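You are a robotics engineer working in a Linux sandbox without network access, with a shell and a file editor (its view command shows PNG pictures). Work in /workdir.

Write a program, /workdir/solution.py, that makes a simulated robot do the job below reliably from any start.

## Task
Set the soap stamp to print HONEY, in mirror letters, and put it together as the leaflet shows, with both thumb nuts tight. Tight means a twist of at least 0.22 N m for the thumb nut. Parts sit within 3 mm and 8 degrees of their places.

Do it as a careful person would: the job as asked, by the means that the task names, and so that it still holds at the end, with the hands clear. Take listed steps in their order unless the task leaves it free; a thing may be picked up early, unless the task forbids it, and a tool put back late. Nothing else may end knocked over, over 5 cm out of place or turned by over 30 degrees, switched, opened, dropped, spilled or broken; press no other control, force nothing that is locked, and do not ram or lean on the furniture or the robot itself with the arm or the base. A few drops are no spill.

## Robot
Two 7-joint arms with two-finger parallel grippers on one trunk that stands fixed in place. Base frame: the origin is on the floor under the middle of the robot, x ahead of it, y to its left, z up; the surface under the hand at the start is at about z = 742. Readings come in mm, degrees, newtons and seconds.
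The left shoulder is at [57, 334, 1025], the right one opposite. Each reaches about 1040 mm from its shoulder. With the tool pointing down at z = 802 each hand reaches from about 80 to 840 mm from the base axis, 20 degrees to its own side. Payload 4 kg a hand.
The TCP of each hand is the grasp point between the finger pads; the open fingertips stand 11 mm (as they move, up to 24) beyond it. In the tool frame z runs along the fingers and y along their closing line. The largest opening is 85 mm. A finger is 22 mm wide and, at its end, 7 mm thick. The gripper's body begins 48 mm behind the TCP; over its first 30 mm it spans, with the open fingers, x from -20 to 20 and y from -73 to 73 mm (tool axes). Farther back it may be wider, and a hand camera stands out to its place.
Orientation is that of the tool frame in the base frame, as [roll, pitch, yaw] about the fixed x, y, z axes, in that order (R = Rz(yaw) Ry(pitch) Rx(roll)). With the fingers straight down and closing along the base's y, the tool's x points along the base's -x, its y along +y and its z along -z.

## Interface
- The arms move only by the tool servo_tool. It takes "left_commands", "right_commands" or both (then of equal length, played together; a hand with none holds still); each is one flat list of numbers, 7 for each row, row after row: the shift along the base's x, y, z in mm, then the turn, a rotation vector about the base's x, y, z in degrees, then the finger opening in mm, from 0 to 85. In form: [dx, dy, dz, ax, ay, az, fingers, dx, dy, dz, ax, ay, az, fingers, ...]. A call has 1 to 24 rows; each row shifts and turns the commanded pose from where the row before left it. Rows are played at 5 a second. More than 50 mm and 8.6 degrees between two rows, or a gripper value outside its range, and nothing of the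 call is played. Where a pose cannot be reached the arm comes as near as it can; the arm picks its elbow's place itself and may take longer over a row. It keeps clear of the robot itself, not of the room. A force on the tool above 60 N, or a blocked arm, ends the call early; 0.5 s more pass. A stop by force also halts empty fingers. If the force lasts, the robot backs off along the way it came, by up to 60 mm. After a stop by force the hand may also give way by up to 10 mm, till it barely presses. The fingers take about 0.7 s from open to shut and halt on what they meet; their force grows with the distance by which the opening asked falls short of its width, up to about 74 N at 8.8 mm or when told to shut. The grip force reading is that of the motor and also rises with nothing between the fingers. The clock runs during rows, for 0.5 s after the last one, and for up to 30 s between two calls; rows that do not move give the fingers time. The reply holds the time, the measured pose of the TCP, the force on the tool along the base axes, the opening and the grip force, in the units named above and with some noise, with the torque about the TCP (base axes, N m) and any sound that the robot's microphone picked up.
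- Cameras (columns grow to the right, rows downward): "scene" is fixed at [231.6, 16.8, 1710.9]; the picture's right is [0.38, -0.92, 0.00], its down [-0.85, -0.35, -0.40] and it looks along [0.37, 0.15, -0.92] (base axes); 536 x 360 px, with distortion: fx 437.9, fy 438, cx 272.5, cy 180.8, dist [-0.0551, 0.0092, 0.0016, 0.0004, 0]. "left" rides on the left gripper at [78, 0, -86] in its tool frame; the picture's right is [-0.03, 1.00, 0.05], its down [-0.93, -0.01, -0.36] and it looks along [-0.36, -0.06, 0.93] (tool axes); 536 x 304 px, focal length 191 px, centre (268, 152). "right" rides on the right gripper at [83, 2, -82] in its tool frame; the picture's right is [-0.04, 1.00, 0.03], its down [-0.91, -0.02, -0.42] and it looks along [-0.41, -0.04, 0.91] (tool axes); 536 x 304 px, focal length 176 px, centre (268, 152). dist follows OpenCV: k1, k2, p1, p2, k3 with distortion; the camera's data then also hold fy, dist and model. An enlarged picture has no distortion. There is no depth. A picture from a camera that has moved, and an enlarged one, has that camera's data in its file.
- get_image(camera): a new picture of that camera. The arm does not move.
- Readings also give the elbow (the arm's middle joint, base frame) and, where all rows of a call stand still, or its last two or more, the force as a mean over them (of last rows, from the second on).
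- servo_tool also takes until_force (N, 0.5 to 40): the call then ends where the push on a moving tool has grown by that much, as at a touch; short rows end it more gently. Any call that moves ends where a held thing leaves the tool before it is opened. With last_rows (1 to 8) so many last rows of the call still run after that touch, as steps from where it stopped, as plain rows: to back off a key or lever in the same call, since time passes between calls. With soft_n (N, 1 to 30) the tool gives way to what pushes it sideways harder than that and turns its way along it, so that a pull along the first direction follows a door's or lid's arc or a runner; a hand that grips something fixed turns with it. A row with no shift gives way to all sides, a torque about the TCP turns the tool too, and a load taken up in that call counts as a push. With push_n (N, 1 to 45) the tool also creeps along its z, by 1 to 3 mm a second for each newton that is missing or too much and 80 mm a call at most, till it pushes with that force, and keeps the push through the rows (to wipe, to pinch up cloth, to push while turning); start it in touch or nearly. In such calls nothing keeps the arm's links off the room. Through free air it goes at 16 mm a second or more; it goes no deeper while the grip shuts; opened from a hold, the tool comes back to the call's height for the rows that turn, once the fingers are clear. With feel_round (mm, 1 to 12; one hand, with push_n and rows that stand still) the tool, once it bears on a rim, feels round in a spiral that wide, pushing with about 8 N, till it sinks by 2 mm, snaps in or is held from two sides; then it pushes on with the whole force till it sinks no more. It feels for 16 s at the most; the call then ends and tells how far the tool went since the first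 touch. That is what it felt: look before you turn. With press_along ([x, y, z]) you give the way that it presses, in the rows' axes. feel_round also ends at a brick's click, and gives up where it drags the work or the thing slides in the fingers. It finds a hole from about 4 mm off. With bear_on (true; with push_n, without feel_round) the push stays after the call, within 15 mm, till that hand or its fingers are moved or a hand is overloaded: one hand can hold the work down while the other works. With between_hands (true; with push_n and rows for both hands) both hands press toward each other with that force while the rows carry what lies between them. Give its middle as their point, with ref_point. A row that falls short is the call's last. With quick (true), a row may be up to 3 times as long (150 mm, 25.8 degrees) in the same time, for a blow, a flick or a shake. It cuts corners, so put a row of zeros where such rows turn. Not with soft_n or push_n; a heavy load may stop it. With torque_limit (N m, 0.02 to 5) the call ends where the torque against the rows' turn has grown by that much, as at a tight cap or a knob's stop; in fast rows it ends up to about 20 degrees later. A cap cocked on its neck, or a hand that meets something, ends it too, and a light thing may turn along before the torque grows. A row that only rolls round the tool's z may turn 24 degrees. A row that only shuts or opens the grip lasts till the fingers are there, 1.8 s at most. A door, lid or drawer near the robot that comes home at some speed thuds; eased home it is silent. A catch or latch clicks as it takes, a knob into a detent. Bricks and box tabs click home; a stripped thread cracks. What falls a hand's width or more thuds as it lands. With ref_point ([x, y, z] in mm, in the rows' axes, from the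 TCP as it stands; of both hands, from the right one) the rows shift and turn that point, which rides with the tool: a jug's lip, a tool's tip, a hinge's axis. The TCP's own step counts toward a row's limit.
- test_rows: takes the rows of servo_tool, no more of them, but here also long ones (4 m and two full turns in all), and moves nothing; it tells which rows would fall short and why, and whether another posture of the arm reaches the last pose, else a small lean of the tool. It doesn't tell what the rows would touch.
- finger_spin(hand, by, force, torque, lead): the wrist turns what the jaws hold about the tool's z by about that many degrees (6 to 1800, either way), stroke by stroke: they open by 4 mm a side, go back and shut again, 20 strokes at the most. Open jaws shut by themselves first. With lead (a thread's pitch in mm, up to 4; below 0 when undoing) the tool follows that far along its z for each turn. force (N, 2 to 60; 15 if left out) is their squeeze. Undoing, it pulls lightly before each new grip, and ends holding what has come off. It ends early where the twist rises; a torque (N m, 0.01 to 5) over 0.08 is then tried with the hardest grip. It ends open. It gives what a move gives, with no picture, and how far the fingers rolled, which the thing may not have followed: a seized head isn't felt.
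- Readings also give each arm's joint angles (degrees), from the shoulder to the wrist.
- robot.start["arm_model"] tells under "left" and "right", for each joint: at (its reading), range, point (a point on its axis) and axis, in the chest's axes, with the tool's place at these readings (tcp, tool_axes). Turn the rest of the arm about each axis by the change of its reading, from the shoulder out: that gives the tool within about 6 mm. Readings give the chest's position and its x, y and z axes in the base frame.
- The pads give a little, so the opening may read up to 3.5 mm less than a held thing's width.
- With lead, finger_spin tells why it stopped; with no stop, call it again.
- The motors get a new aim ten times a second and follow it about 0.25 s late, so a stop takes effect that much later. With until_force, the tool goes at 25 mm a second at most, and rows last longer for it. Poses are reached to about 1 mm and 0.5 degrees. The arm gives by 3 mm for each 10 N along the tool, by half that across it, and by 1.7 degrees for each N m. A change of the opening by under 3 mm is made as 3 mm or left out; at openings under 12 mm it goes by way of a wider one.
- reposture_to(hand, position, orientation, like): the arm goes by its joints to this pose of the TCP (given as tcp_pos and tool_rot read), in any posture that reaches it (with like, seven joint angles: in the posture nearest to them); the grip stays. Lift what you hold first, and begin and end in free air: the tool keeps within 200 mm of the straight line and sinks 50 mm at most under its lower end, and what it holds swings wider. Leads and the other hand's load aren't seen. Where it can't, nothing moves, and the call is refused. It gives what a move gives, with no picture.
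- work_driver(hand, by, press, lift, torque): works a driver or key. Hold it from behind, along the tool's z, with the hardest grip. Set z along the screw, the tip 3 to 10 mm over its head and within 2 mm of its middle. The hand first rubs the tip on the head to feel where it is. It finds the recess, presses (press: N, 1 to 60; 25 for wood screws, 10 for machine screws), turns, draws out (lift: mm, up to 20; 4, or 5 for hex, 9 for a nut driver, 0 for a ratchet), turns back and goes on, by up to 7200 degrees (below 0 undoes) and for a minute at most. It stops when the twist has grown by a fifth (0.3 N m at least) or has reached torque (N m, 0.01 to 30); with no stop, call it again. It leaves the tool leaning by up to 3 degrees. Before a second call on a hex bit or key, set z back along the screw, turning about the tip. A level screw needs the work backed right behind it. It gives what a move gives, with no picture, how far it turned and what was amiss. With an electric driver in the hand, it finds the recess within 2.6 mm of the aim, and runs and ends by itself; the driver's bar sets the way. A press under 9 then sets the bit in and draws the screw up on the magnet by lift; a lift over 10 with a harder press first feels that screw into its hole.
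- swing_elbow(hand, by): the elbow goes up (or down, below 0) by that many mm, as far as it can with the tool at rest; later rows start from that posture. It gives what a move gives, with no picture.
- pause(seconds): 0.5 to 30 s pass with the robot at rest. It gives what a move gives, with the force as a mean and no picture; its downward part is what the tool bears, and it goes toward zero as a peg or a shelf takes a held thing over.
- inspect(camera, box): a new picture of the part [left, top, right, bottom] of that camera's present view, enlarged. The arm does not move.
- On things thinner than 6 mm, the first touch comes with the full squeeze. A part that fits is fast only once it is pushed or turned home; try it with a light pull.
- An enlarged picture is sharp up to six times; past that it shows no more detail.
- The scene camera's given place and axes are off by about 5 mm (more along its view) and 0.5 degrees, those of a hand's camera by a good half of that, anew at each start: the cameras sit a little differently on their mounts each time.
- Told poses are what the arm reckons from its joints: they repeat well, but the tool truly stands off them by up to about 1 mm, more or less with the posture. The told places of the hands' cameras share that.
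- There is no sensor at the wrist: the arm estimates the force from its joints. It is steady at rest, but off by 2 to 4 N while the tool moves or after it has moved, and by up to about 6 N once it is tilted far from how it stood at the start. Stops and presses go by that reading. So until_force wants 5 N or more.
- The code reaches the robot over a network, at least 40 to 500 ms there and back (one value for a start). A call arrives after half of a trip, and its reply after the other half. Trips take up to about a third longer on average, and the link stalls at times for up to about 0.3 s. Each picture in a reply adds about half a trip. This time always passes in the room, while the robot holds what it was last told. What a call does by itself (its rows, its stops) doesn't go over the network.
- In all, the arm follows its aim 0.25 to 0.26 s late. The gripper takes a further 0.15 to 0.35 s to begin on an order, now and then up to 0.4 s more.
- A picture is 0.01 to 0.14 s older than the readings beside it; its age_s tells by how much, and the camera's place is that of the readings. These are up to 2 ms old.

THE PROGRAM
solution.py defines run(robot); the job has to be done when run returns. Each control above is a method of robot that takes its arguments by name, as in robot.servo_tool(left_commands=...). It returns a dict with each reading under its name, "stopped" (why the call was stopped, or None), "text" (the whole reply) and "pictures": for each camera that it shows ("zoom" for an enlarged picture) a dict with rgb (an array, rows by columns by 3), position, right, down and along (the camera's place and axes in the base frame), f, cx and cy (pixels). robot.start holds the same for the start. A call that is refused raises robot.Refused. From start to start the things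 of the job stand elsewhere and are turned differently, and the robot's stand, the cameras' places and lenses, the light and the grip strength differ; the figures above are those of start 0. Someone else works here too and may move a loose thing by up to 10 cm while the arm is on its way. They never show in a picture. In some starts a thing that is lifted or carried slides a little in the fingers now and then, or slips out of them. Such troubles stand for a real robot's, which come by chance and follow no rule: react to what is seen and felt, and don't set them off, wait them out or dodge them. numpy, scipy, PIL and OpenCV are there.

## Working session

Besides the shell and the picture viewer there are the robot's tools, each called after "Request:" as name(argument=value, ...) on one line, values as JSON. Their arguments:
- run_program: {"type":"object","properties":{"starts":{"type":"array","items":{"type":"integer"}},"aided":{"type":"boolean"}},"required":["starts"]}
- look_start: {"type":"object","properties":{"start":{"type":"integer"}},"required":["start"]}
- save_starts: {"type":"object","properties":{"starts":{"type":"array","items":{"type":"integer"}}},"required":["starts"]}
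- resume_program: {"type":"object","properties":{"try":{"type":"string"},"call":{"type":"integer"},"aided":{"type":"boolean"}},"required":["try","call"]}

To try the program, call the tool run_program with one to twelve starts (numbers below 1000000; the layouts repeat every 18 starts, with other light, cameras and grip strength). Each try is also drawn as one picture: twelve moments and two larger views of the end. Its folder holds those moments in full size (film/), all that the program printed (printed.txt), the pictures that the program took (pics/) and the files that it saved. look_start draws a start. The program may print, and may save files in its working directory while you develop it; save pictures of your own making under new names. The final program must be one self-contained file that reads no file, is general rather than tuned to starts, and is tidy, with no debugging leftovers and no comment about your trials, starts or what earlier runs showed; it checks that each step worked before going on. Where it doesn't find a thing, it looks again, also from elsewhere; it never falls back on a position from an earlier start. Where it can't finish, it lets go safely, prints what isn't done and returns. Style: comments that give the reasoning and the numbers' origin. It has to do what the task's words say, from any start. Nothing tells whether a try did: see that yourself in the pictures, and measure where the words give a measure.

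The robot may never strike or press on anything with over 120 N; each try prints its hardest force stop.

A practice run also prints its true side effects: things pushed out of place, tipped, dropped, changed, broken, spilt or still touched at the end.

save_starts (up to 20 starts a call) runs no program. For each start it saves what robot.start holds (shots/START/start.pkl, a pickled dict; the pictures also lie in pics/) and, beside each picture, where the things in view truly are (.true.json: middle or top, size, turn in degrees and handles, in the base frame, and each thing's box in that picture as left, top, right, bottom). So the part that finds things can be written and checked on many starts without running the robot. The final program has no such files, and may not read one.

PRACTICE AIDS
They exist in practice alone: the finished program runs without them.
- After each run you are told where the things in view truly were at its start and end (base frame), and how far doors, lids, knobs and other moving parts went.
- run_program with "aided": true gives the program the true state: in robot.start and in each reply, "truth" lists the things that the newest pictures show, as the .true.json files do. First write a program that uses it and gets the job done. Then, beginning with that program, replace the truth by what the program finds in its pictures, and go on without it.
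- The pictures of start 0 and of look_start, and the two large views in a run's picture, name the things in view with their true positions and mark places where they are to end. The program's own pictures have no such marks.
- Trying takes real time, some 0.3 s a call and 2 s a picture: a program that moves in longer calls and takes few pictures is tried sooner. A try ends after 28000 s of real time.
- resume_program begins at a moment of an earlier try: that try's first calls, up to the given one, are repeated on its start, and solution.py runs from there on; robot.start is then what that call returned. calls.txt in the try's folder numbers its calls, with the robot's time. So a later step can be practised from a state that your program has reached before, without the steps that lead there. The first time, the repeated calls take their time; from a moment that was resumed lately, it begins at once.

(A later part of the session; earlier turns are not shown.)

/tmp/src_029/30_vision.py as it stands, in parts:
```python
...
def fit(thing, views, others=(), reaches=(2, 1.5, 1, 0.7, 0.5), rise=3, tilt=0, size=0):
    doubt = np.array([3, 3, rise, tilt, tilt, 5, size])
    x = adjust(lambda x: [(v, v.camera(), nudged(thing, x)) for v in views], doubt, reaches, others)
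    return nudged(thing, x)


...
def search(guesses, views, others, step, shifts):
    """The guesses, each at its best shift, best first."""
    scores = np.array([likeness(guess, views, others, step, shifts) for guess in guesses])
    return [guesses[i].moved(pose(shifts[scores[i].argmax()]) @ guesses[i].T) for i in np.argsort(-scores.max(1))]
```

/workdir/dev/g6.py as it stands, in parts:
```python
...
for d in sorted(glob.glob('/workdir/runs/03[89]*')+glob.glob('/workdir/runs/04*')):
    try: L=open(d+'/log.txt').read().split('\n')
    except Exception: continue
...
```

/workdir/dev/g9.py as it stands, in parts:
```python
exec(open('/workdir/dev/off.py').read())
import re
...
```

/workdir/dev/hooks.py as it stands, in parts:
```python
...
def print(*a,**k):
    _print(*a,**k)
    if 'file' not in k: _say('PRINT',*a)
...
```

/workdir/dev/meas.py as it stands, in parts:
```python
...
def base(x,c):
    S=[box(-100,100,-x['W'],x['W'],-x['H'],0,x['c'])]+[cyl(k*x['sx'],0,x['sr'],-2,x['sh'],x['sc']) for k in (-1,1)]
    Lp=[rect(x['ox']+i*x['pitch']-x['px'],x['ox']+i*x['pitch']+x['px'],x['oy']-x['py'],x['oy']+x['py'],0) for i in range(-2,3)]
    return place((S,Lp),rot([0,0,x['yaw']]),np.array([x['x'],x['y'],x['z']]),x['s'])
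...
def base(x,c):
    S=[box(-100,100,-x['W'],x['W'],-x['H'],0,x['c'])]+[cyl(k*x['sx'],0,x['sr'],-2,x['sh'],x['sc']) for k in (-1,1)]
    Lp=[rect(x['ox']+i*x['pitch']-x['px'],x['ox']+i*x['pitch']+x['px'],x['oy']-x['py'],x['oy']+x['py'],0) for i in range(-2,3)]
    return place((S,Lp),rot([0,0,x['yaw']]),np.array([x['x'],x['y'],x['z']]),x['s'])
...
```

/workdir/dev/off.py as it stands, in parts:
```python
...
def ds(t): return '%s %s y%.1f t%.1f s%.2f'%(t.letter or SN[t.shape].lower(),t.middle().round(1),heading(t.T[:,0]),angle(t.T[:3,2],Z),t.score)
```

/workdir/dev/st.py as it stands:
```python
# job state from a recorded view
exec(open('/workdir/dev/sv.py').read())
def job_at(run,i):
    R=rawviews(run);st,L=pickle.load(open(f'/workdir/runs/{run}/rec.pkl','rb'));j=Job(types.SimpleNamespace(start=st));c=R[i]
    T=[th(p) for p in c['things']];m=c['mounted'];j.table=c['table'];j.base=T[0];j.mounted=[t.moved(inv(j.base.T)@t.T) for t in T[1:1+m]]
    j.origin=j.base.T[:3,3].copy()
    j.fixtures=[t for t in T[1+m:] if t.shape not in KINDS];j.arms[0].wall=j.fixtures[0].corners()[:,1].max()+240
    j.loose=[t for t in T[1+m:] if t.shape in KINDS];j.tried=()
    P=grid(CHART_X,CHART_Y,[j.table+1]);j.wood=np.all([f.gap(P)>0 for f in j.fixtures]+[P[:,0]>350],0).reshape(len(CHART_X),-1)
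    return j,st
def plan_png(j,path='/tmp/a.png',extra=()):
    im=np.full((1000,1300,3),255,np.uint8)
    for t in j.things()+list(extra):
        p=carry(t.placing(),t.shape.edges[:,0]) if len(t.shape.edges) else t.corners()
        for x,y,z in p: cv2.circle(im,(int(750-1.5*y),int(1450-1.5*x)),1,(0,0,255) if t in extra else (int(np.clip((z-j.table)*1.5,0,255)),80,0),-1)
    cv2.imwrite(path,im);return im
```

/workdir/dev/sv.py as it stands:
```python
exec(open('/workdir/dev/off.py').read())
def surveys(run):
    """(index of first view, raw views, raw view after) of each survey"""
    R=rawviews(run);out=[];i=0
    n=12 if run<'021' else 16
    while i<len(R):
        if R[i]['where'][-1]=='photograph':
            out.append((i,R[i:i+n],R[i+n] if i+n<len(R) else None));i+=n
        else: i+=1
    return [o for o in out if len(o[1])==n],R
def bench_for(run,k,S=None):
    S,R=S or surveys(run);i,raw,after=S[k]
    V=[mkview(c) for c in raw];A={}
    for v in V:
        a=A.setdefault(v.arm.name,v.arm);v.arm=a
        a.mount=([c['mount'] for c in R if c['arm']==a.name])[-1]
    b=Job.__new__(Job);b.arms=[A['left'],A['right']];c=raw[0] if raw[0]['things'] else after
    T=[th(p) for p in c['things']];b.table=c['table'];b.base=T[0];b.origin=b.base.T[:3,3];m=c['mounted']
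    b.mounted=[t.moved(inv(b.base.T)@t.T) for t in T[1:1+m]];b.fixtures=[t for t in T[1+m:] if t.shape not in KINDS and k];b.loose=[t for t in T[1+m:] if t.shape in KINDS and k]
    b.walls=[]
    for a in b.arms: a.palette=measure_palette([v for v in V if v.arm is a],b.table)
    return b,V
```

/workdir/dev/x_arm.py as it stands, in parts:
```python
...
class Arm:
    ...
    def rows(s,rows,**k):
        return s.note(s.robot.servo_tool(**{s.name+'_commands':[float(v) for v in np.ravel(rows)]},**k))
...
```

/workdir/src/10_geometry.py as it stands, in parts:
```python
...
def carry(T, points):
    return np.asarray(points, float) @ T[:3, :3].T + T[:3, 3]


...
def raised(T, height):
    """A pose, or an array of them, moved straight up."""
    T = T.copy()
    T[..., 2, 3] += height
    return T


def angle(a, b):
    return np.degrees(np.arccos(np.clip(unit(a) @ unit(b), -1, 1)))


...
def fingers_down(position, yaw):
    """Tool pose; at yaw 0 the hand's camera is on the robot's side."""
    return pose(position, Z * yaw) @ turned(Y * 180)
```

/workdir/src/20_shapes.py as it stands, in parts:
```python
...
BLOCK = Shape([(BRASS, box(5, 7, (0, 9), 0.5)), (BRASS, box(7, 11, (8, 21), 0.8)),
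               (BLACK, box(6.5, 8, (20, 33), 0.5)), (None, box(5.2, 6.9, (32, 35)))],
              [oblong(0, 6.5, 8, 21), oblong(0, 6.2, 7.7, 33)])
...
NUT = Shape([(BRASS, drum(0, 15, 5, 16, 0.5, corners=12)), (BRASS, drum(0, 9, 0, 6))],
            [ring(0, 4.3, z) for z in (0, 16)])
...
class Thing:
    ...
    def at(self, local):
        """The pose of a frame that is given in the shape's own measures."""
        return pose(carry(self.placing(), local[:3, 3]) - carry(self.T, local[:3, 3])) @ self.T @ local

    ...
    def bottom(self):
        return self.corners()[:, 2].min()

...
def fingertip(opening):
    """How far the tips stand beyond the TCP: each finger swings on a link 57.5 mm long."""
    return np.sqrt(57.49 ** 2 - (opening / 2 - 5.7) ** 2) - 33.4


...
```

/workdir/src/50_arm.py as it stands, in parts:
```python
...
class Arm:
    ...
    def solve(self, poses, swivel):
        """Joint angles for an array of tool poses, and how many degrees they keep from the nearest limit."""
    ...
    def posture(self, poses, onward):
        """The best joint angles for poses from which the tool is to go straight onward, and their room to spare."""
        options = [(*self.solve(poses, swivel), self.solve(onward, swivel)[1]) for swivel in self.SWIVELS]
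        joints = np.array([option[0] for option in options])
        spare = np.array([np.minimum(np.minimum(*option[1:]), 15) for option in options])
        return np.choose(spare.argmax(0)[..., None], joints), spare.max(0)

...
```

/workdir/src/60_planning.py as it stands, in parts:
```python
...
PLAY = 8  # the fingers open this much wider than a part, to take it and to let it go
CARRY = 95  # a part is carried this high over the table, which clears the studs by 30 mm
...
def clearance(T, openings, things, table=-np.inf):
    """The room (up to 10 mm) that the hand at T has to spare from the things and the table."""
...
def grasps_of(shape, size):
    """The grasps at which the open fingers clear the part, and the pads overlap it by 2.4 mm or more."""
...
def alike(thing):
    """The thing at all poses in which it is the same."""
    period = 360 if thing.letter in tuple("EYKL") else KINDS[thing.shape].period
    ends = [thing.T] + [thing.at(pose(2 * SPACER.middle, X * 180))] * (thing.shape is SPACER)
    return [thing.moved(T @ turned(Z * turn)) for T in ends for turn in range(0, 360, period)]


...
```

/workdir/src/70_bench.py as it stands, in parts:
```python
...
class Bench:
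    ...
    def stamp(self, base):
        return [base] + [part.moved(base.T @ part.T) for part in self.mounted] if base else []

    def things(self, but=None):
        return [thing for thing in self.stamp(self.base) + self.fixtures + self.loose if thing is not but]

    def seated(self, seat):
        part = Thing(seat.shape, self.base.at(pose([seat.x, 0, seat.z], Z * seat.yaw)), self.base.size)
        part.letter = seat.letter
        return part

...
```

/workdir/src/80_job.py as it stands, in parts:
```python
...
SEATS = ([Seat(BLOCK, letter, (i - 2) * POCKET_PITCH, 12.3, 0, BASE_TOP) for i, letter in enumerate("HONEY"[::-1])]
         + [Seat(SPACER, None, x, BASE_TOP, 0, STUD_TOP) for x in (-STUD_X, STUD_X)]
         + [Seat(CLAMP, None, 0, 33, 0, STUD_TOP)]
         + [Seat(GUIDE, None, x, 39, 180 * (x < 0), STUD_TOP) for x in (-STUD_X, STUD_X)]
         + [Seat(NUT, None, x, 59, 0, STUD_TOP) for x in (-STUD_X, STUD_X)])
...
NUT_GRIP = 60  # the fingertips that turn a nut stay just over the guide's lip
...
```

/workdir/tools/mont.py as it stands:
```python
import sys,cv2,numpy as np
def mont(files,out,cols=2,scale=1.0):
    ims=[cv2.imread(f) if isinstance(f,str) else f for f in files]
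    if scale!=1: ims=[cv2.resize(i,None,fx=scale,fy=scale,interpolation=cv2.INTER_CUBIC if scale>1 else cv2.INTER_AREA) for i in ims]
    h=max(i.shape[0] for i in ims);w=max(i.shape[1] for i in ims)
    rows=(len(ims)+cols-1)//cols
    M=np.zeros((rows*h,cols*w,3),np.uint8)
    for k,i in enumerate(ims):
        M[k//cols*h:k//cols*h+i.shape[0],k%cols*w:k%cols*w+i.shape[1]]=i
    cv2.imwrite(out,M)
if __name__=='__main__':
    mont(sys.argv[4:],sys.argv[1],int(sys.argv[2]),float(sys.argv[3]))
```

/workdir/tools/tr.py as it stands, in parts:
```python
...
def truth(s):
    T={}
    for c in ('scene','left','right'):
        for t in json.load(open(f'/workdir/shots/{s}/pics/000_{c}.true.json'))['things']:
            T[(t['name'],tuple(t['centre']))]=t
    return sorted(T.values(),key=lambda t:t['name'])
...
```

View /tmp/a.png

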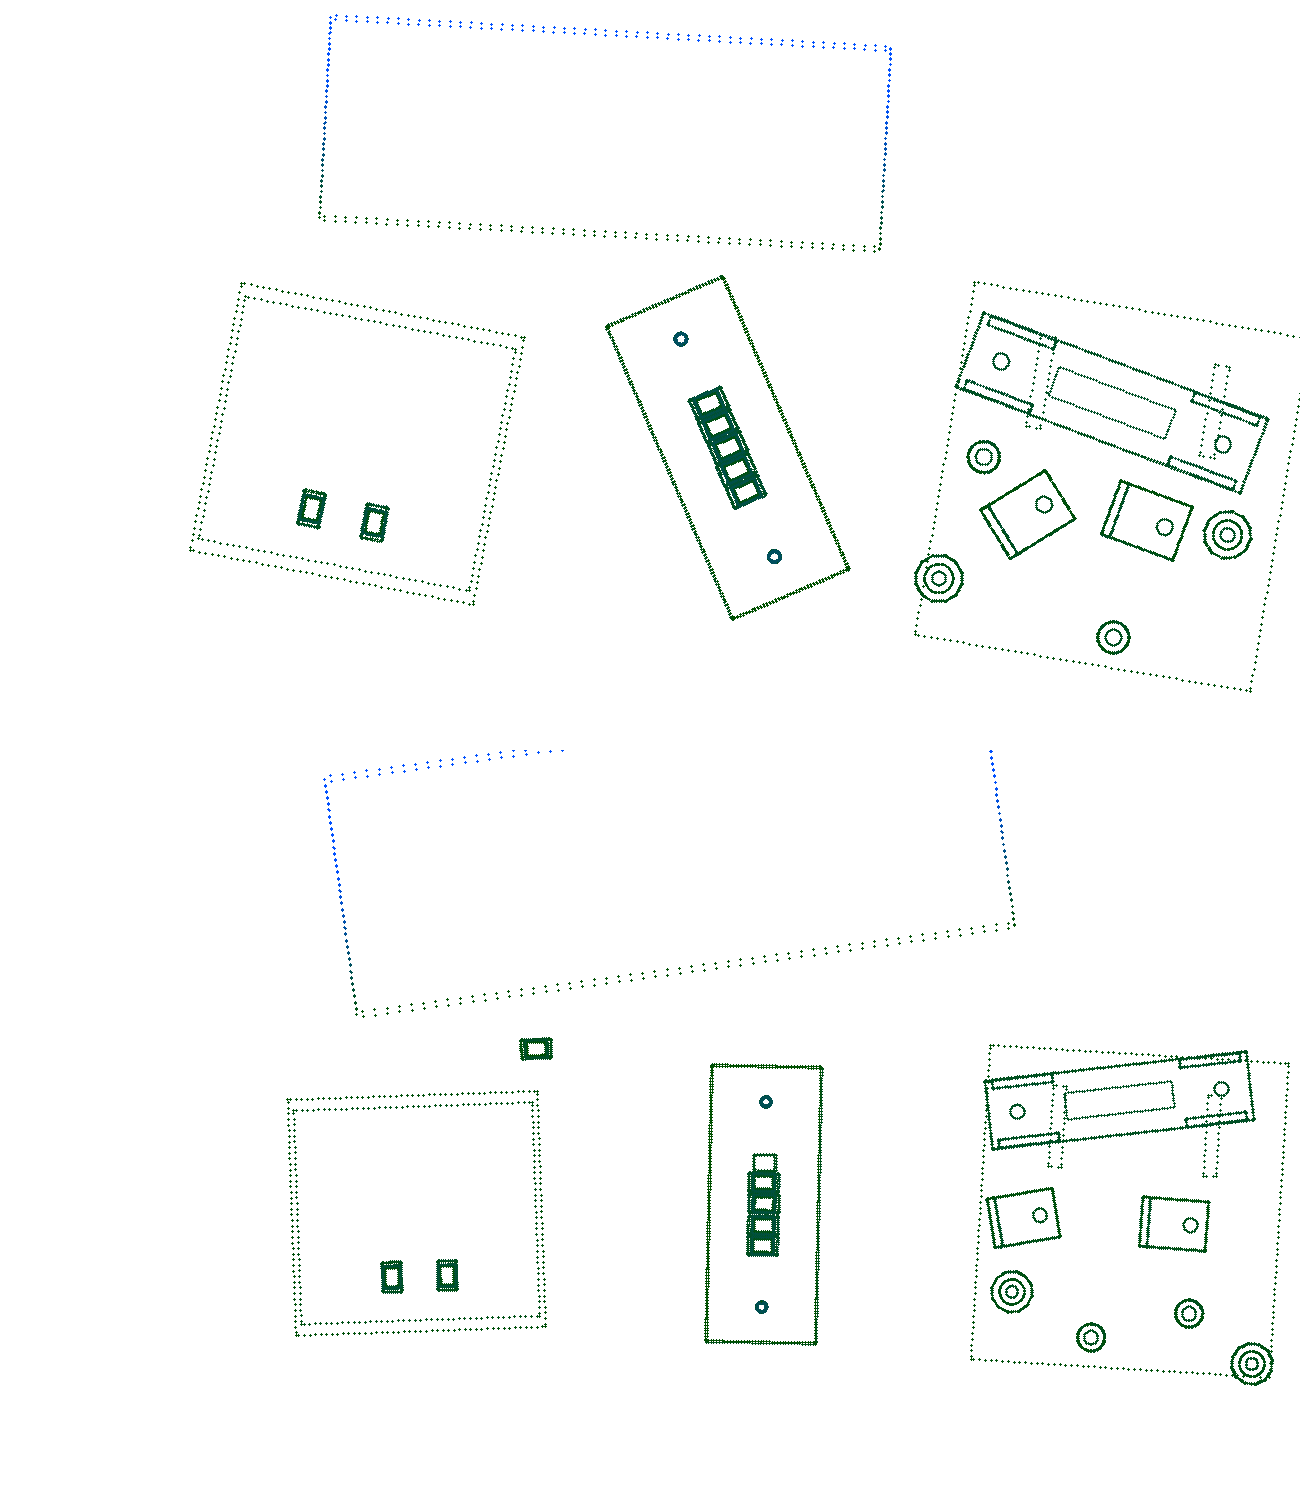

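```bash
cd /workdir && cat > dev/why.py <<'E'
exec(open('/workdir/dev/st.py').read())
def why(j,part,places,tag):
    G=grasps_of(part.shape,part.size);rows=[]
    for p in places:
        for g in G:
            T=p.T@g.T;tilt=angle(T[:3,2],-Z)
            if tilt>62 or abs(T[2,1])>.55: continue
            for a in j.arms:
                sp=a.posture(raised(T,j.table+CARRY-p.bottom()),T)[1];sp0=a.posture(raised(T,10),T)[1]
                if sp0>-8:
                    r=[clearance(T,[g.width-2,g.width+PLAY],[t],-np.inf) for t in j.things(part)];k=np.argmin(r)
                    rows.append((min(sp,r[k]),a.name,'tilt %.0f'%tilt,'w%.0f'%g.width,carry(g.T,Z*fingertip(g.width)).round(1),'camx %.1f'%T[0,0],'spare %.1f/%.1f'%(sp,sp0),'room %.1f'%r[k],SN[j.things(part)[k].shape]))
    print(tag,len(rows))
    for r in sorted(rows,key=lambda r:-r[0])[:8]: print('   ',*r[1:])
E
python - <<'E'
exec(open('/workdir/dev/why.py').read())
j,st=job_at('039_start75',58)
p=[t for t in j.loose if t.letter=='H'][0]
why(j,p,alike(p),'75 pick');why(j,p,alike(j.seated(SEATS[4])),'75 goal')
j,st=job_at('039_start73',74)
p=[t for t in j.loose if t.letter=='O'][0]
why(j,p,alike(p),'73 O pick');why(j,p,alike(j.seated(SEATS[3])),'73 O goal')
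j,st=job_at('039_start73',22)
p=[t for t in j.loose if t.letter=='Y'][0]
why(j,p,alike(p),'73 Y pick');why(j,p,alike(j.seated(SEATS[0])),'73 Y goal')
j,st=job_at('039_start73',188)
p=[t for t in j.loose if t.shape is NUT][0]
why(j,p,alike(j.seated(SEATS[11]))[:3],'73 nut goal')
for s in SEATS[10:]:
  for a in j.arms:
    for h in (0,20,40,60,75):
        T=raised(j.base.at(fingers_down([s.x,0,NUT_GRIP],15)),23+h);print(s.x,a.name,h,T[:3,3],a.solve(T,15))
E
```

```text
75 pick 216
    left tilt 7 w15 [ 0.3  0.  22.2] camx -1.0 spare 11.6/15.0 room 10.0 BASE
    left tilt 7 w15 [ 0.1  0.  24.1] camx -1.0 spare 11.5/15.0 room 10.0 BASE
    left tilt 7 w15 [ 5.2  0.  21.1] camx -1.0 spare 10.3/14.3 room 10.0 BASE
    left tilt 7 w15 [ 5.   0.  22.8] camx -1.0 spare 10.3/14.3 room 10.0 BASE
    left tilt 7 w15 [ 4.8  0.  24.6] camx -1.0 spare 10.2/14.3 room 10.0 BASE
    left tilt 7 w15 [-4.3  0.  21.6] camx -1.0 spare 12.7/15.0 room 10.0 BASE
    left tilt 7 w15 [-4.6  0.  23.5] camx -1.0 spare 12.7/15.0 room 10.0 BASE
    left tilt 7 w15 [ 0.3  0.  22.2] camx 1.0 spare 14.8/15.0 room 10.0 BASE
75 goal 408
    left tilt 7 w15 [ 5.   0.  22.8] camx -1.0 spare 15.0/15.0 room -0.1 BLOCK
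    right tilt 7 w15 [ 5.   0.  22.8] camx -1.0 spare 15.0/15.0 room -0.1 BLOCK
    left tilt 7 w15 [ 5.   0.  22.8] camx 1.0 spare 15.0/15.0 room -0.1 BLOCK
    right tilt 7 w15 [ 5.   0.  22.8] camx 1.0 spare 15.0/15.0 room -0.1 BLOCK
    left tilt 7 w15 [-5.   0.  22.8] camx 1.0 spare 15.0/15.0 room -0.1 BLOCK
    right tilt 7 w15 [-5.   0.  22.8] camx 1.0 spare 15.0/15.0 room -0.1 BLOCK
    left tilt 7 w15 [-5.  -0.  22.8] camx -1.0 spare 15.0/15.0 room -0.1 BLOCK
    right tilt 7 w15 [-5.  -0.  22.8] camx -1.0 spare 15.0/15.0 room -0.1 BLOCK
73 O pick 152
    left tilt 15 w23 [ 3.1  0.  17.9] camx -0.7 spare 15.0/15.0 room -1.3 TYPE_BOARD
    left tilt 15 w23 [ 3.1  0.  17.9] camx 0.7 spare 15.0/15.0 room -1.3 TYPE_BOARD
    left tilt 15 w23 [-3.1  0.  17.9] camx 0.7 spare 15.0/15.0 room -1.3 TYPE_BOARD
    left tilt 15 w23 [-3.1  0.  17.9] camx -0.7 spare 15.0/15.0 room -1.3 TYPE_BOARD
    left tilt 15 w23 [ 1.   0.  17.3] camx -0.7 spare 15.0/15.0 room -1.6 TYPE_BOARD
    left tilt 15 w23 [ 1.   0.  17.3] camx 0.7 spare 15.0/15.0 room -1.6 TYPE_BOARD
    left tilt 15 w23 [-1.   0.  17.3] camx 0.7 spare 15.0/15.0 room -1.6 TYPE_BOARD
    left tilt 15 w23 [-1.   0.  17.3] camx -0.7 spare 15.0/15.0 room -1.6 TYPE_BOARD
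73 O goal 472
    left tilt 30 w17 [ 3.5  0.  25.5] camx 0.8 spare 15.0/15.0 room 4.5 BLOCK
    right tilt 30 w17 [ 3.5  0.  25.5] camx 0.8 spare 15.0/15.0 room 4.5 BLOCK
    left tilt 30 w17 [ 3.5  0.  25.5] camx -0.8 spare 15.0/15.0 room 4.5 BLOCK
    right tilt 30 w17 [ 3.5  0.  25.5] camx -0.8 spare 15.0/15.0 room 4.5 BLOCK
    left tilt 30 w17 [-3.5  0.  25.5] camx -0.8 spare 15.0/15.0 room 4.5 BLOCK
    right tilt 30 w17 [-3.5  0.  25.5] camx -0.8 spare 15.0/15.0 room 4.5 BLOCK
    left tilt 30 w17 [-3.5 -0.  25.5] camx 0.8 spare 15.0/15.0 room 4.5 BLOCK
    right tilt 30 w17 [-3.5 -0.  25.5] camx 0.8 spare 15.0/15.0 room 4.5 BLOCK
73 Y pick 102
    left tilt 15 w15 [ 0.   0.3 18.1] camx -0.4 spare 15.0/15.0 room -1.3 BLOCK
    left tilt 15 w15 [ 0.   0.3 18.1] camx 0.4 spare 15.0/15.0 room -1.3 BLOCK
    left tilt 15 w15 [ 0.  -0.8 14. ] camx -0.4 spare 15.0/15.0 room -1.4 BLOCK
    left tilt 15 w15 [ 0.  -0.8 14. ] camx 0.4 spare 15.0/15.0 room -1.4 BLOCK
    left tilt 30 w17 [-3.5  0.  25.5] camx -0.8 spare 15.0/15.0 room -4.8 BLOCK
    left tilt 30 w17 [-3.5 -0.  25.5] camx 0.8 spare 15.0/15.0 room -4.8 BLOCK
    left tilt 30 w17 [ 0.5  0.  27.9] camx -0.8 spare 15.0/15.0 room -4.8 BLOCK
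    left tilt 30 w17 [ 0.5  0.  27.9] camx 0.8 spare 15.0/15.0 room -4.8 BLOCK
73 Y goal 164
    left tilt 7 w17 [-0.4  0.  25.6] camx 0.9 spare 15.0/15.0 room 10.0 BASE
    right tilt 7 w17 [-0.4  0.  25.6] camx 0.9 spare 13.2/15.0 room 10.0 BASE
    left tilt 7 w17 [-0.1  0.  27.7] camx 0.9 spare 15.0/15.0 room 10.0 BASE
    right tilt 7 w17 [-0.1  0.  27.7] camx 0.9 spare 13.0/15.0 room 10.0 BASE
    left tilt 7 w17 [ 4.3  0.  25.1] camx 0.9 spare 15.0/15.0 room 10.0 BASE
    right tilt 7 w17 [ 4.3  0.  25.1] camx 0.9 spare 15.0/15.0 room 10.0 BASE
    left tilt 7 w17 [ 4.5  0.  27.2] camx 0.9 spare 15.0/15.0 room 10.0 BASE
    right tilt 7 w17 [ 4.5  0.  27.2] camx 0.9 spare 15.0/15.0 room 10.0 BASE
73 nut goal 252
    left tilt 30 w31 [1.3 0.3 8.9] camx 0.7 spare 15.0/15.0 room 10.0 BASE
    left tilt 30 w31 [ 0.   0.  11.2] camx 0.7 spare 15.0/15.0 room 10.0 BASE
    left tilt 30 w31 [-1.3 -0.3 13.5] camx 0.7 spare 15.0/15.0 room 10.0 BASE
    left tilt 30 w31 [1.3 0.3 8.9] camx -0.7 spare 15.0/15.0 room 10.0 BASE
    left tilt 30 w31 [ 0.   0.  11.2] camx -0.7 spare 15.0/15.0 room 10.0 BASE
    left tilt 30 w31 [-1.3 -0.3 13.5] camx -0.7 spare 15.0/15.0 room 10.0 BASE
    left tilt 15 w31 [0.7 0.2 8.6] camx 0.8 spare 15.0/15.0 room 10.0 BASE
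    right tilt 15 w31 [0.7 0.2 8.6] camx 0.8 spare 15.0/15.0 room 10.0 BASE
-74 left 0 [706.72  32.34 836.55] (array([ 22.19,  71.38, -15.62,  21.74,  14.8 ,  87.62, -66.57]), np.float64(7.744244459701186))
-74 left 20 [706.72  32.34 856.55] (array([ 22.57,  71.18, -15.56,  18.43,  14.71,  91.01, -66.09]), np.float64(4.434121866953589))
-74 left 40 [706.72  32.34 876.55] (array([ 23.12,  71.59, -15.43,  13.7 ,  14.68,  95.18, -65.4 ]), np.float64(-0.30080023961096636))
-74 left 60 [706.72  32.34 896.55] (array([ 24.24,  74.03, -15.12,   4.1 ,  14.86, 102.01, -63.99]), np.float64(-9.899748331160831))
-74 left 75 [706.72  32.34 911.55] (array([ 24.68,  74.46, -15.01,   0.32,  14.99, 105.23, -63.42]), np.float64(-13.683185092302917))
-74 right 0 [706.72  32.34 836.55] (array([ 29.22,  80.58, -15.01,   0.31,  14.99,  99.12,   9.35]), np.float64(-13.688944578987012))
-74 right 20 [706.72  32.34 856.55] (array([ 29.22,  79.08, -15.01,   0.31,  14.99, 100.62,   9.35]), np.float64(-13.690492716081764))
-74 right 40 [706.72  32.34 876.55] (array([ 29.22,  77.6 , -15.01,   0.31,  14.99, 102.1 ,   9.36]), np.float64(-13.69224722903354))
-74 right 60 [706.72  32.34 896.55] (array([ 29.22,  76.13, -15.01,   0.31,  14.99, 103.57,   9.36]), np.float64(-13.694196719982859))
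-74 right 75 [706.72  32.34 911.55] (array([ 29.22,  75.05, -15.01,   0.3 ,  14.99, 104.66,   9.36]), np.float64(-13.695779466884272))
74 left 0 [562.1  -31.02 836.55] (array([ 27.52,  53.65, -18.38,  62.71,  16.15,  65.95, -84.05]), np.float64(47.04855715366894))
74 left 20 [562.1  -31.02 856.55] (array([ 27.54,  52.39, -18.57,  61.42,  15.74,  68.44, -83.7 ]), np.float64(44.56046432503683))
74 left 40 [562.1  -31.02 876.55] (array([ 27.59,  51.24, -18.74,  59.92,  15.36,  71.03, -83.34]), np.float64(41.97114006223465))
74 left 60 [562.1  -31.02 896.55] (array([ 27.68,  50.19, -18.86,  58.19,  15.  ,  73.72, -82.97]), np.float64(39.27754435814161))
74 left 75 [562.1  -31.02 911.55] (array([ 27.78,  49.5 , -18.93,  56.73,  14.74,  75.81, -82.69]), np.float64(37.185911478921895))
74 right 0 [562.1  -31.02 836.55] (array([ 20.92,  49.43, -19.49,  72.32,  16.84,  61.  ,  -3.58]), np.float64(52.0044263484404))
74 right 20 [562.1  -31.02 856.55] (array([ 20.85,  48.04, -19.78,  71.13,  16.32,  63.52,  -3.15]), np.float64(49.4751192270244))
74 right 40 [562.1  -31.02 876.55] (array([ 20.81,  46.74, -20.04,  69.74,  15.83,  66.14,  -2.73]), np.float64(46.858983462918346))
74 right 60 [562.1  -31.02 896.55] (array([ 20.81,  45.55, -20.26,  68.15,  15.37,  68.84,  -2.31]), np.float64(44.1562757235922))
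74 right 75 [562.1  -31.02 911.55] (array([ 20.84,  44.73, -20.4 ,  66.82,  15.05,  70.93,  -2.  ]), np.float64(42.07187285541889))
```

```bash
cd /workdir && ls shots | sort -n | tr '\n' ' '; cat tools/tr.py; python - <<'E'
exec(open('/workdir/dev/off.py').read())
for t in truth(1): print(t)
import re
rows=collections.defaultdict(list)
for d in sorted(glob.glob('/workdir/runs/0[23]*')):
    try: L=open(d+'/log.txt').read()
    except Exception: continue
    m=re.search(r'STOCK table (\S+) size (\S+).*\n\s*(base.*?) t0.*\n\s*(type.*?) t0.*\n\s*(fit.*?) t0.*\n\s*(leaf.*?) t0',L)
    if m: s=int(d.split('start')[1]);rows[s%18].append((s,)+m.groups())
for k in sorted(rows):
    for r in sorted(set({r[0]:r for r in rows[k]}.values())): print(k,*[re.sub(r'\s+',' ',str(x)) for x in r])
E
python - <<'E'
exec(open('/workdir/dev/why.py').read())
j,st=job_at('039_start75',58)
for m in j.mounted: print(ds(m),m.T[:3,3]/m.size)
E
```

```text
0 1 2 3 4 5 6 7 8 9 10 11 12 13 14 15 16 17 18 19 20 21 22 23 24 25 26 27 28 29 30 31 32 33 34 35 36 37 38 39 40 41 42 43 44 45 46 47 48 49 50 51 52 53 54 55 56 57 import json,sys,pickle
def truth(s):
    T={}
    for c in ('scene','left','right'):
        for t in json.load(open(f'/workdir/shots/{s}/pics/000_{c}.true.json'))['things']:
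            T[(t['name'],tuple(t['centre']))]=t
    return sorted(T.values(),key=lambda t:t['name'])
if __name__=='__main__':
  for s in sys.argv[1:]:
    st=pickle.load(open(f'/workdir/shots/{s}/start.pkl','rb'))
    print('==',s,st['left_tcp_pos'],st['right_tcp_pos'])
    print('; '.join(f"{t['name'].replace('brass letter ','').replace(' block','').split()[-1]} {[int(v) for v in t['centre']]} y{int(t['yaw'])}"+(f" TILT{t['tilt']}" if t['tilt'] else '') for t in truth(s)))
{'name': 'black spacer', 'centre': [662.0, -156.0, 764.0], 'size': [21.0, 21.0, 14.0], 'yaw': 7.0, 'tilt': 0, 'foot_top_z': [757.0, 771.0], 'box': [315, 189, 325, 199]}
{'name': 'black spacer', 'centre': [541.0, -243.0, 764.0], 'size': [21.0, 21.0, 14.0], 'yaw': 130.0, 'tilt': 0, 'foot_top_z': [757.0, 771.0], 'box': [282, 146, 293, 157]}
{'name': 'brass letter e block', 'centre': [809.0, 273.0, 760.0], 'size': [15.0, 23.0, 37.0], 'yaw': -101.0, 'tilt': 90, 'foot_top_z': [749.0, 772.0], 'box': [447, 218, 462, 231]}
{'name': 'brass letter h block', 'centre': [547.0, 175.0, 760.0], 'size': [15.0, 23.0, 37.0], 'yaw': 178.0, 'tilt': 90, 'foot_top_z': [749.0, 772.0], 'box': [449, 140, 470, 150]}
{'name': 'brass letter k block', 'centre': [628.0, 292.0, 776.0], 'size': [15.0, 23.0, 37.0], 'yaw': -101.0, 'tilt': 0, 'foot_top_z': [757.0, 795.0], 'box': [490, 168, 509, 181]}
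{'name': 'brass letter n block', 'centre': [640.0, 150.0, 767.0], 'size': [15.0, 23.0, 37.0], 'yaw': 172.0, 'tilt': 0, 'foot_top_z': [749.0, 786.0], 'box': [429, 175, 449, 186]}
{'name': 'brass letter o block', 'centre': [768.0, 177.0, 760.0], 'size': [15.0, 23.0, 37.0], 'yaw': -76.0, 'tilt': 90, 'foot_top_z': [749.0, 772.0], 'box': [423, 209, 436, 222]}
{'name': 'brass letter y block', 'centre': [784.0, 238.0, 767.0], 'size': [15.0, 23.0, 37.0], 'yaw': 20.0, 'tilt': 0, 'foot_top_z': [749.0, 786.0], 'box': [441, 214, 458, 227]}
{'name': 'fittings board', 'centre': [642.0, -243.0, 759.0], 'size': [227.0, 238.0, 20.0], 'yaw': -100.0, 'tilt': 0, 'foot_top_z': [749.0, 769.0], 'box': [236, 136, 343, 225]}
{'name': 'red bar guide', 'centre': [623.0, -186.0, 768.0], 'size': [51.0, 38.0, 21.0], 'yaw': -58.0, 'tilt': 0, 'foot_top_z': [757.0, 778.0], 'box': [297, 169, 324, 193]}
{'name': 'red bar guide', 'centre': [619.0, -265.0, 768.0], 'size': [51.0, 38.0, 21.0], 'yaw': -110.0, 'tilt': 0, 'foot_top_z': [757.0, 778.0], 'box': [265, 171, 291, 194]}
{'name': 'stamp base', 'centre': [670.0, 16.0, 781.0], 'size': [214.0, 85.0, 64.0], 'yaw': 23.0, 'tilt': 0, 'foot_top_z': [749.0, 813.0], 'box': [358, 150, 407, 227]}
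{'name': 'thumb nut', 'centre': [581.0, -126.0, 765.0], 'size': [32.0, 32.0, 17.0], 'yaw': -15.0, 'tilt': 0, 'foot_top_z': [757.0, 774.0], 'box': [329, 158, 344, 172]}
{'name': 'thumb nut', 'centre': [610.0, -319.0, 765.0], 'size': [32.0, 32.0, 17.0], 'yaw': 19.0, 'tilt': 0, 'foot_top_z': [757.0, 774.0], 'box': [248, 174, 262, 187]}
{'name': 'window clamp', 'centre': [698.0, -242.0, 775.0], 'size': [203.0, 53.0, 12.0], 'yaw': 69.0, 'tilt': 0, 'foot_top_z': [769.0, 781.0], 'box': [245, 191, 327, 226]}
0 54 743.2 1.014 base [576.1 133.9 773.6] y-90.6 type_board [593.7 376.4 749.1] y79.6 fittings_board [ 578.4 -130.2 751.2] y-107.4 leaflet [843.6 174.8 869.2] y-11.5
0 72 743.1 1.015 base [576.3 134.5 773.6] y-90.6 type_board [593.6 376.8 751.3] y79.6 fittings_board [ 578.5 -130.4 752.4] y-107.5 leaflet [843.9 175.4 868.7] y-11.5
1 55 750.2 1.069 base [669.5 14.9 782.3] y-156.6 type_board [669.9 261.5 756.5] y79.2 fittings_board [ 641.7 -243.2 758.7] y-99.7 leaflet [901.8 25.2 879.1] y-3.3
1 73 749.5 1.067 base [669.8 16. 781.5] y-156.7 type_board [670.1 262.7 758.1] y79.0 fittings_board [ 642.1 -242. 760.3] y-99.6 leaflet [903.8 21.2 880.4] y-3.3
2 38 731.8 0.941 base [552.1 0.7 760. ] y-162.8 type_board [617.3 259.8 737.1] y80.5 fittings_board [ 600.9 -211.6 740.8] y-85.4 leaflet [898.6 33.9 872.2] y2.6
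2 56 731.9 0.941 base [551.6 0.4 760.1] y-162.7 type_board [617.7 259.5 737.7] y80.0 fittings_board [ 600.6 -211.8 740.6] y-85.4 leaflet [898.6 32.8 871.8] y2.6
2 74 732.8 0.939 base [551.9 1.1 760.9] y-162.8 type_board [617.4 260.5 740.3] y80.1 fittings_board [ 601.3 -210.7 742.2] y-85.4 leaflet [898.4 34.1 873.2] y2.5
3 21 740.4 0.927 base [664.7 -9.9 768.2] y-1.3 type_board [657.6 222.1 746.3] y-88.1 fittings_board [ 658.8 -254. 748. ] y-93.6 leaflet [905.7 91.8 865.3] y7.6
3 39 740.5 0.925 base [664.1 -10.3 768.3] y-1.4 type_board [657.2 221.3 746. ] y-88.2 fittings_board [ 658.4 -254.6 748.6] y-93.6 leaflet [901. 98.2 859.5] y7.5
3 57 739.5 0.926 base [664.3 -9.6 767.3] y-1.3 type_board [657.4 222.2 745.6] y-88.2 fittings_board [ 658.6 -254.1 747.5] y-93.6 leaflet [924.7 62. 883.7] y7.6
3 75 740.3 0.925 base [664.6 -9.2 768.1] y-1.3 type_board [657.7 222.1 747.7] y-88.0 fittings_board [ 659. -253.3 749.8] y-93.5 leaflet [922.7 56.8 881.2] y7.8
4 40 747.9 0.956 base [575. 111.8 776.6] y-33.8 type_board [627.8 370.2 753. ] y27.2 fittings_board [ 599.5 -149. 756.8] y-96.9 leaflet [919.8 62. 887.7] y-6.2
4 58 747.3 0.956 base [574.9 111.2 776. ] y-33.7 type_board [628.4 369.9 752.5] y27.2 fittings_board [ 599.5 -149.9 754.8] y-96.9 leaflet [919.8 61.4 887.1] y-6.2
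4 76 747.5 0.956 base [575.1 111.5 776.1] y-33.8 type_board [628. 369.9 755.1] y27.2 fittings_board [ 599.9 -149.4 757.7] y-97.0 leaflet [920.1 61.3 887.6] y-6.2
5 41 743.0 0.952 base [650. 106.7 771.5] y-150.5 type_board [627.4 308.5 748.5] y-76.7 fittings_board [ 695.4 -191.5 750.4] y-92.4 leaflet [921.3 98.7 870. ] y0.3
5 59 742.6 0.952 base [650.2 107.8 771.1] y-150.6 type_board [627.4 309.7 748.1] y-76.6 fittings_board [ 695.6 -190.4 750.1] y-92.4 leaflet [921.5 100. 869.3] y0.3
5 77 742.6 0.953 base [650.1 107. 771.1] y-150.6 type_board [627.7 308.8 750.2] y-76.6 fittings_board [ 695. -191.5 752.1] y-92.5 leaflet [921.7 98.9 869.3] y0.2
6 42 744.2 0.974 base [624.3 66.7 773.4] y-51.3 type_board [645.2 287.6 749.9] y-77.1 fittings_board [ 640.8 -187.2 752.7] y-101.1 leaflet [941.9 110.3 884.8] y3.0
6 60 744.0 0.974 base [624.8 67. 773.3] y-51.1 type_board [645.2 288.2 749.8] y-76.9 fittings_board [ 641.5 -186.9 752.3] y-101.0 leaflet [923.6 146.6 863.8] y3.2
6 78 744.2 0.974 base [624.5 66.3 773.4] y-51.4 type_board [645.6 287.1 751.9] y-77.0 fittings_board [ 640.8 -187.4 754.2] y-101.1 leaflet [941.8 110. 885.2] y3.0
7 25 744.5 1.039 base [583.6 107. 775.7] y-168.3 type_board [596.7 300.3 750.3] y78.2 fittings_board [ 633.4 -178.8 753.2] y-77.1 leaflet [908.5 168.5 879.5] y4.5
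7 43 743.2 1.041 base [584. 108.6 774.4] y-168.2 type_board [596.3 301.6 748.3] y78.3 fittings_board [ 633.5 -178.7 752.5] y-77.1 leaflet [909.9 169.5 877.6] y4.5
7 61 744.7 1.039 base [583.8 108. 775.8] y-168.2 type_board [597.6 303.8 754.2] y78.2 fittings_board [ 634. -178.4 752.8] y-77.0 leaflet [908.8 169.1 880.2] y4.5
8 44 741.3 0.940 base [617.5 146.7 769.5] y-31.3 type_board [650.5 357.7 745.2] y-91.0 fittings_board [ 650.5 -142.8 749.9] y-73.8 leaflet [957.3 121.6 882. ] y-1.1
8 62 740.1 0.940 base [617.6 148.1 768.3] y-31.1 type_board [651. 359.5 745.8] y-90.9 fittings_board [ 651. -141.7 749.5] y-73.8 leaflet [957.7 123.6 881.2] y-0.9
9 27 744.0 1.047 base [580.1 57.3 775.4] y-174.2 type_board [614.5 335.6 750.1] y-79.2 fittings_board [ 602.4 -129.1 752.8] y-76.8 leaflet [870.8 189. 879.2] y2.8
9 45 742.7 1.049 base [579.3 56.7 774.1] y-174.1 type_board [613.7 334.9 749.1] y-79.1 fittings_board [ 602.2 -130. 751.6] y-76.7 leaflet [870.4 188.6 876.9] y2.8
9 63 743.2 1.048 base [578.9 57. 774.7] y-174.3 type_board [613.7 335.2 749.9] y-79.2 fittings_board [ 601.6 -128.9 751.8] y-76.8 leaflet [870. 188.4 877.4] y2.7
10 46 743.0 1.002 base [669.7 94.3 773.1] y-177.7 type_board [651.4 279.3 747.9] y86.9 fittings_board [ 614.6 -205.5 749.8] y-78.1 leaflet [931.5 -26.9 886.6] y-2.6
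10 64 742.9 1.000 base [669.5 94.3 772.9] y-177.8 type_board [651.5 279.3 748.4] y86.8 fittings_board [ 614.5 -205.6 751. ] y-77.9 leaflet [931.1 -26.8 886.9] y-2.4
11 47 744.6 0.934 base [589.1 105.4 772.6] y-130.5 type_board [590.9 320.8 748.3] y81.5 fittings_board [ 585.7 -150.9 752.9] y-85.7 leaflet [867. 145.3 874.2] y3.4
11 65 745.4 0.933 base [590. 105.2 773.4] y-130.5 type_board [592. 321.5 751.2] y81.6 fittings_board [ 586.5 -151.2 754.1] y-85.7 leaflet [867.9 145.4 875.6] y3.5
12 48 740.3 1.047 base [668.3 131.7 771.7] y-96.5 type_board [628. 365.5 747.3] y-72.5 fittings_board [ 680.6 -127.9 749.6] y-91.2 leaflet [931.1 231.9 883.8] y-0.3
12 66 740.5 1.044 base [667.5 132.1 771.8] y-96.5 type_board [627.2 365.2 748.8] y-72.5 fittings_board [ 680.7 -125.4 750.6] y-91.1 leaflet [929.4 232.2 883.4] y-0.3
13 31 741.8 1.020 base [ 633.5 -137.5 772.4] y-176.6 type_board [696.7 139. 747.5] y69.4 fittings_board [ 650.6 -325.4 749.8] y-89.0 leaflet [963.8 -91.6 868.3] y-16.0
13 49 741.1 1.023 base [ 633.3 -138.5 771.8] y-176.6 type_board [696.2 139.4 747. ] y69.5 fittings_board [ 650. -326.7 749.4] y-89.0 leaflet [964.1 -91.9 868.2] y-16.0
13 67 741.4 1.022 base [ 633.2 -138.1 772. ] y-176.6 type_board [696.1 138.7 746.8] y69.3 fittings_board [ 649.9 -326.2 749.5] y-89.0 leaflet [963.8 -92.1 868. ] y-16.0
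14 50 745.5 0.983 base [602.5 92.5 775. ] y-7.7 type_board [599.4 293.7 750.6] y81.1 fittings_board [ 597.7 -204.3 753.6] y-92.6 leaflet [887.2 56.6 884.9] y-10.8
14 68 746.1 0.983 base [602.1 92.2 775.6] y-7.8 type_board [599.1 293.1 754. ] y81.2 fittings_board [ 597.6 -205. 755.6] y-92.5 leaflet [886.9 56.7 885.2] y-10.7
15 69 747.4 0.973 base [541. 79.4 776.5] y-30.9 type_board [599.2 357.1 755.1] y79.3 fittings_board [ 585.7 -131.9 757.4] y-79.4 leaflet [895.4 101.2 876.3] y-4.7
16 52 743.3 0.948 base [585.4 58.9 771.8] y-157.4 type_board [594.9 276.3 748.9] y86.3 fittings_board [ 648.1 -178.1 752. ] y-105.1 leaflet [900.8 116.3 879.8] y11.9
16 70 742.1 0.951 base [585.5 58.6 770.6] y-157.3 type_board [595.3 276.1 749.7] y86.3 fittings_board [ 647.9 -178.8 752.5] y-105.2 leaflet [901.4 116.6 879.5] y12.0
17 35 732.2 1.046 base [718.9 186.1 763.6] y-41.2 type_board [635.8 424.5 738.3] y-82.4 fittings_board [659.5 -41.6 740.4] y-85.8 leaflet [938.7 258.5 858.9] y4.1
17 53 732.2 1.045 base [718.6 186.1 763.6] y-41.2 type_board [635.2 424.3 738.3] y-82.4 fittings_board [659.1 -41.2 740. ] y-85.8 leaflet [945.5 276.2 868.8] y4.0
17 71 733.3 1.044 base [718.3 186.7 764.6] y-41.3 type_board [635.4 424.7 741.7] y-82.4 fittings_board [659.4 -40.8 742.5] y-85.8 leaflet [944.9 276.3 870.6] y3.9
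Y [-27.5   0.2  27.6] y0.1 t0.0 s0.65 [-29.68   0.17  12.3 ]
E [-14.1   0.2  27.6] y-0.3 t0.0 s0.58 [-15.2    0.18  12.3 ]
N [ 0.5 -0.1 27.6] y179.8 t0.0 s0.61 [ 0.58 -0.1  12.3 ]
O [14.6  0.3 27.6] y-0.1 t0.0 s0.62 [15.77  0.35 12.3 ]
```

```bash
cd /workdir && python - <<'E'
exec(open('/workdir/dev/why.py').read())
j,st=job_at('039_start75',58)
p=[t for t in j.loose if t.letter=='H'][0]
goal=j.seated(SEATS[4]);print(goal.T[:3,3],j.base.T[:3,3])
for g in grasps_of(BLOCK,p.size):
    T=goal.T@g.T
    if angle(T[:3,2],-Z)<31 and T[0,0]>0 and g.width<15:
        print('tilt %.0f'%(angle(T[:3,2],-Z)*np.sign(T[0,2])),carry(T,Z*fingertip(g.width))-goal.T[:3,3],[round(float(a.posture(raised(T,j.table+CARRY-goal.bottom()),T)[1]),1) for a in j.arms],[round(float(clearance(T,[g.width-2,g.width+PLAY],[t])),1) for t in j.stamp(j.base)[::4]+j.fixtures[2:]])
E
```

```text
[691.41  -9.81 751.69] [663.67  -9.23 740.31]
tilt 0 [ 0.    0.   20.53] [-13.7, 3.6] [10.0, -1.8, 10.0]
tilt 0 [ 0.   0.  22.2] [-13.7, 3.2] [10.0, -1.8, 10.0]
tilt 0 [ 0.    0.   24.05] [-13.7, 2.7] [10.0, -1.8, 10.0]
tilt 0 [-4.7   0.1  20.53] [-2.9, 7.4] [10.0, -1.8, 10.0]
tilt 0 [-4.7  0.1 22.2] [-3.5, 7.0] [10.0, -1.8, 10.0]
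tilt 0 [-4.7   0.1  24.05] [-4.3, 6.7] [10.0, -1.8, 10.0]
tilt 0 [ 4.7  -0.1  20.53] [-13.7, -1.3] [10.0, 0.5, 10.0]
tilt 0 [ 4.7 -0.1 22.2] [-13.7, -1.9] [10.0, 0.5, 10.0]
tilt 0 [ 4.7  -0.1  24.05] [-13.7, -2.6] [10.0, 0.5, 10.0]
tilt 7 [ 0.34 -0.01 22.22] [15.0, 15.0] [10.0, -1.8, 10.0]
tilt 7 [ 0.11 -0.   24.05] [15.0, 15.0] [10.0, -1.8, 10.0]
tilt 7 [-4.33  0.09 21.64] [15.0, 15.0] [10.0, -1.8, 10.0]
tilt 7 [-4.55  0.09 23.48] [15.0, 15.0] [10.0, -1.8, 10.0]
tilt 7 [ 5.2  -0.11 21.14] [15.0, 15.0] [10.0, -0.1, 10.0]
tilt 7 [ 5.   -0.1  22.79] [15.0, 15.0] [10.0, -0.1, 10.0]
tilt 7 [ 4.78 -0.1  24.63] [15.0, 15.0] [10.0, -0.1, 10.0]
tilt -7 [-0.34  0.01 22.22] [-13.7, -13.7] [10.0, -1.8, 10.0]
tilt -7 [-0.11  0.   24.05] [-13.7, -13.7] [10.0, -1.8, 10.0]
tilt -7 [-5.2   0.11 21.14] [-13.7, -13.7] [10.0, -1.8, 10.0]
tilt -7 [-5.    0.1  22.79] [-13.7, -13.7] [10.0, -1.8, 10.0]
tilt -7 [-4.78  0.1  24.63] [-13.7, -13.7] [10.0, -1.8, 10.0]
tilt -7 [ 4.33 -0.09 21.64] [-13.7, -13.7] [10.0, 0.8, 10.0]
tilt -7 [ 4.55 -0.09 23.48] [-13.7, -13.7] [10.0, 1.0, 10.0]
tilt 15 [ 0.72 -0.01 22.29] [15.0, 15.0] [10.0, -1.8, 10.0]
tilt 15 [ 0.24 -0.   24.08] [15.0, 15.0] [10.0, -1.8, 10.0]
tilt 15 [-3.82  0.08 21.07] [15.0, 15.0] [10.0, -1.8, 10.0]
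tilt 15 [-4.3   0.09 22.86] [15.0, 15.0] [10.0, -1.8, 10.0]
tilt 15 [ 5.69 -0.12 21.9 ] [15.0, 15.0] [10.0, -0.9, 10.0]
tilt 15 [ 5.26 -0.11 23.51] [15.0, 15.0] [10.0, -0.8, 10.0]
tilt 15 [ 4.78 -0.1  25.29] [15.0, 15.0] [10.0, -0.9, 10.0]
tilt -15 [-0.72  0.01 22.29] [-13.7, -13.7] [10.0, -1.8, 10.0]
tilt -15 [-0.24  0.   24.08] [-13.7, -13.7] [10.0, -1.8, 10.0]
tilt -15 [-5.69  0.12 21.9 ] [-13.7, -13.7] [10.0, -1.8, 10.0]
tilt -15 [-5.26  0.11 23.51] [-13.7, -13.7] [10.0, -1.8, 10.0]
tilt -15 [-4.78  0.1  25.29] [-13.7, -13.7] [10.0, -1.8, 10.0]
tilt -15 [ 3.82 -0.08 21.07] [-13.7, -13.7] [10.0, 1.1, 10.0]
tilt -15 [ 4.3  -0.09 22.86] [-13.7, -13.7] [10.0, 1.6, 10.0]
tilt 30 [ 0.46 -0.01 24.17] [15.0, 15.0] [10.0, -1.8, 10.0]
tilt 30 [-3.61  0.07 21.82] [15.0, 15.0] [10.0, -1.8, 10.0]
tilt 30 [ 5.46 -0.11 24.92] [15.0, 15.0] [10.0, -1.8, 10.0]
tilt 30 [ 4.53 -0.09 26.52] [15.0, 15.0] [10.0, -1.8, 10.0]
tilt -30 [-0.46  0.01 24.17] [-13.7, -13.7] [7.8, -1.0, 10.0]
tilt -30 [-5.46  0.11 24.92] [-13.7, -13.7] [9.6, -1.8, 10.0]
tilt -30 [-4.53  0.09 26.52] [-13.7, -13.7] [10.0, -1.6, 10.0]
tilt -30 [ 3.61 -0.07 21.82] [-13.7, -13.7] [6.1, 2.6, 10.0]
tilt -30 [-0.03 -1.39 12.39] [15.0, -13.7] [1.2, -6.0, 10.0]
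tilt -30 [ 0.01  0.46 15.6 ] [15.0, -13.7] [4.4, -6.3, 10.0]
tilt -15 [-0.01 -0.72 12.12] [15.0, -13.7] [2.8, -6.0, 10.0]
tilt -15 [ 0.    0.24 15.69] [15.0, -13.7] [6.4, -5.3, 10.0]
tilt 0 [ 0.    0.   12.02] [-7.4, 5.4] [4.5, -5.7, 10.0]
tilt 0 [ 0.    0.   15.72] [-10.3, 4.6] [6.8, -5.3, 10.0]
tilt 15 [ 0.01  0.72 12.12] [-13.7, 15.0] [2.8, -5.9, 10.0]
tilt 15 [-0.   -0.24 15.69] [-13.7, 15.0] [6.4, -5.3, 10.0]
tilt 30 [ 0.03  1.39 12.39] [-13.7, 15.0] [1.2, -6.3, 10.0]
tilt 30 [-0.01 -0.46 15.6 ] [-13.7, 15.0] [4.4, -6.9, 10.0]
```

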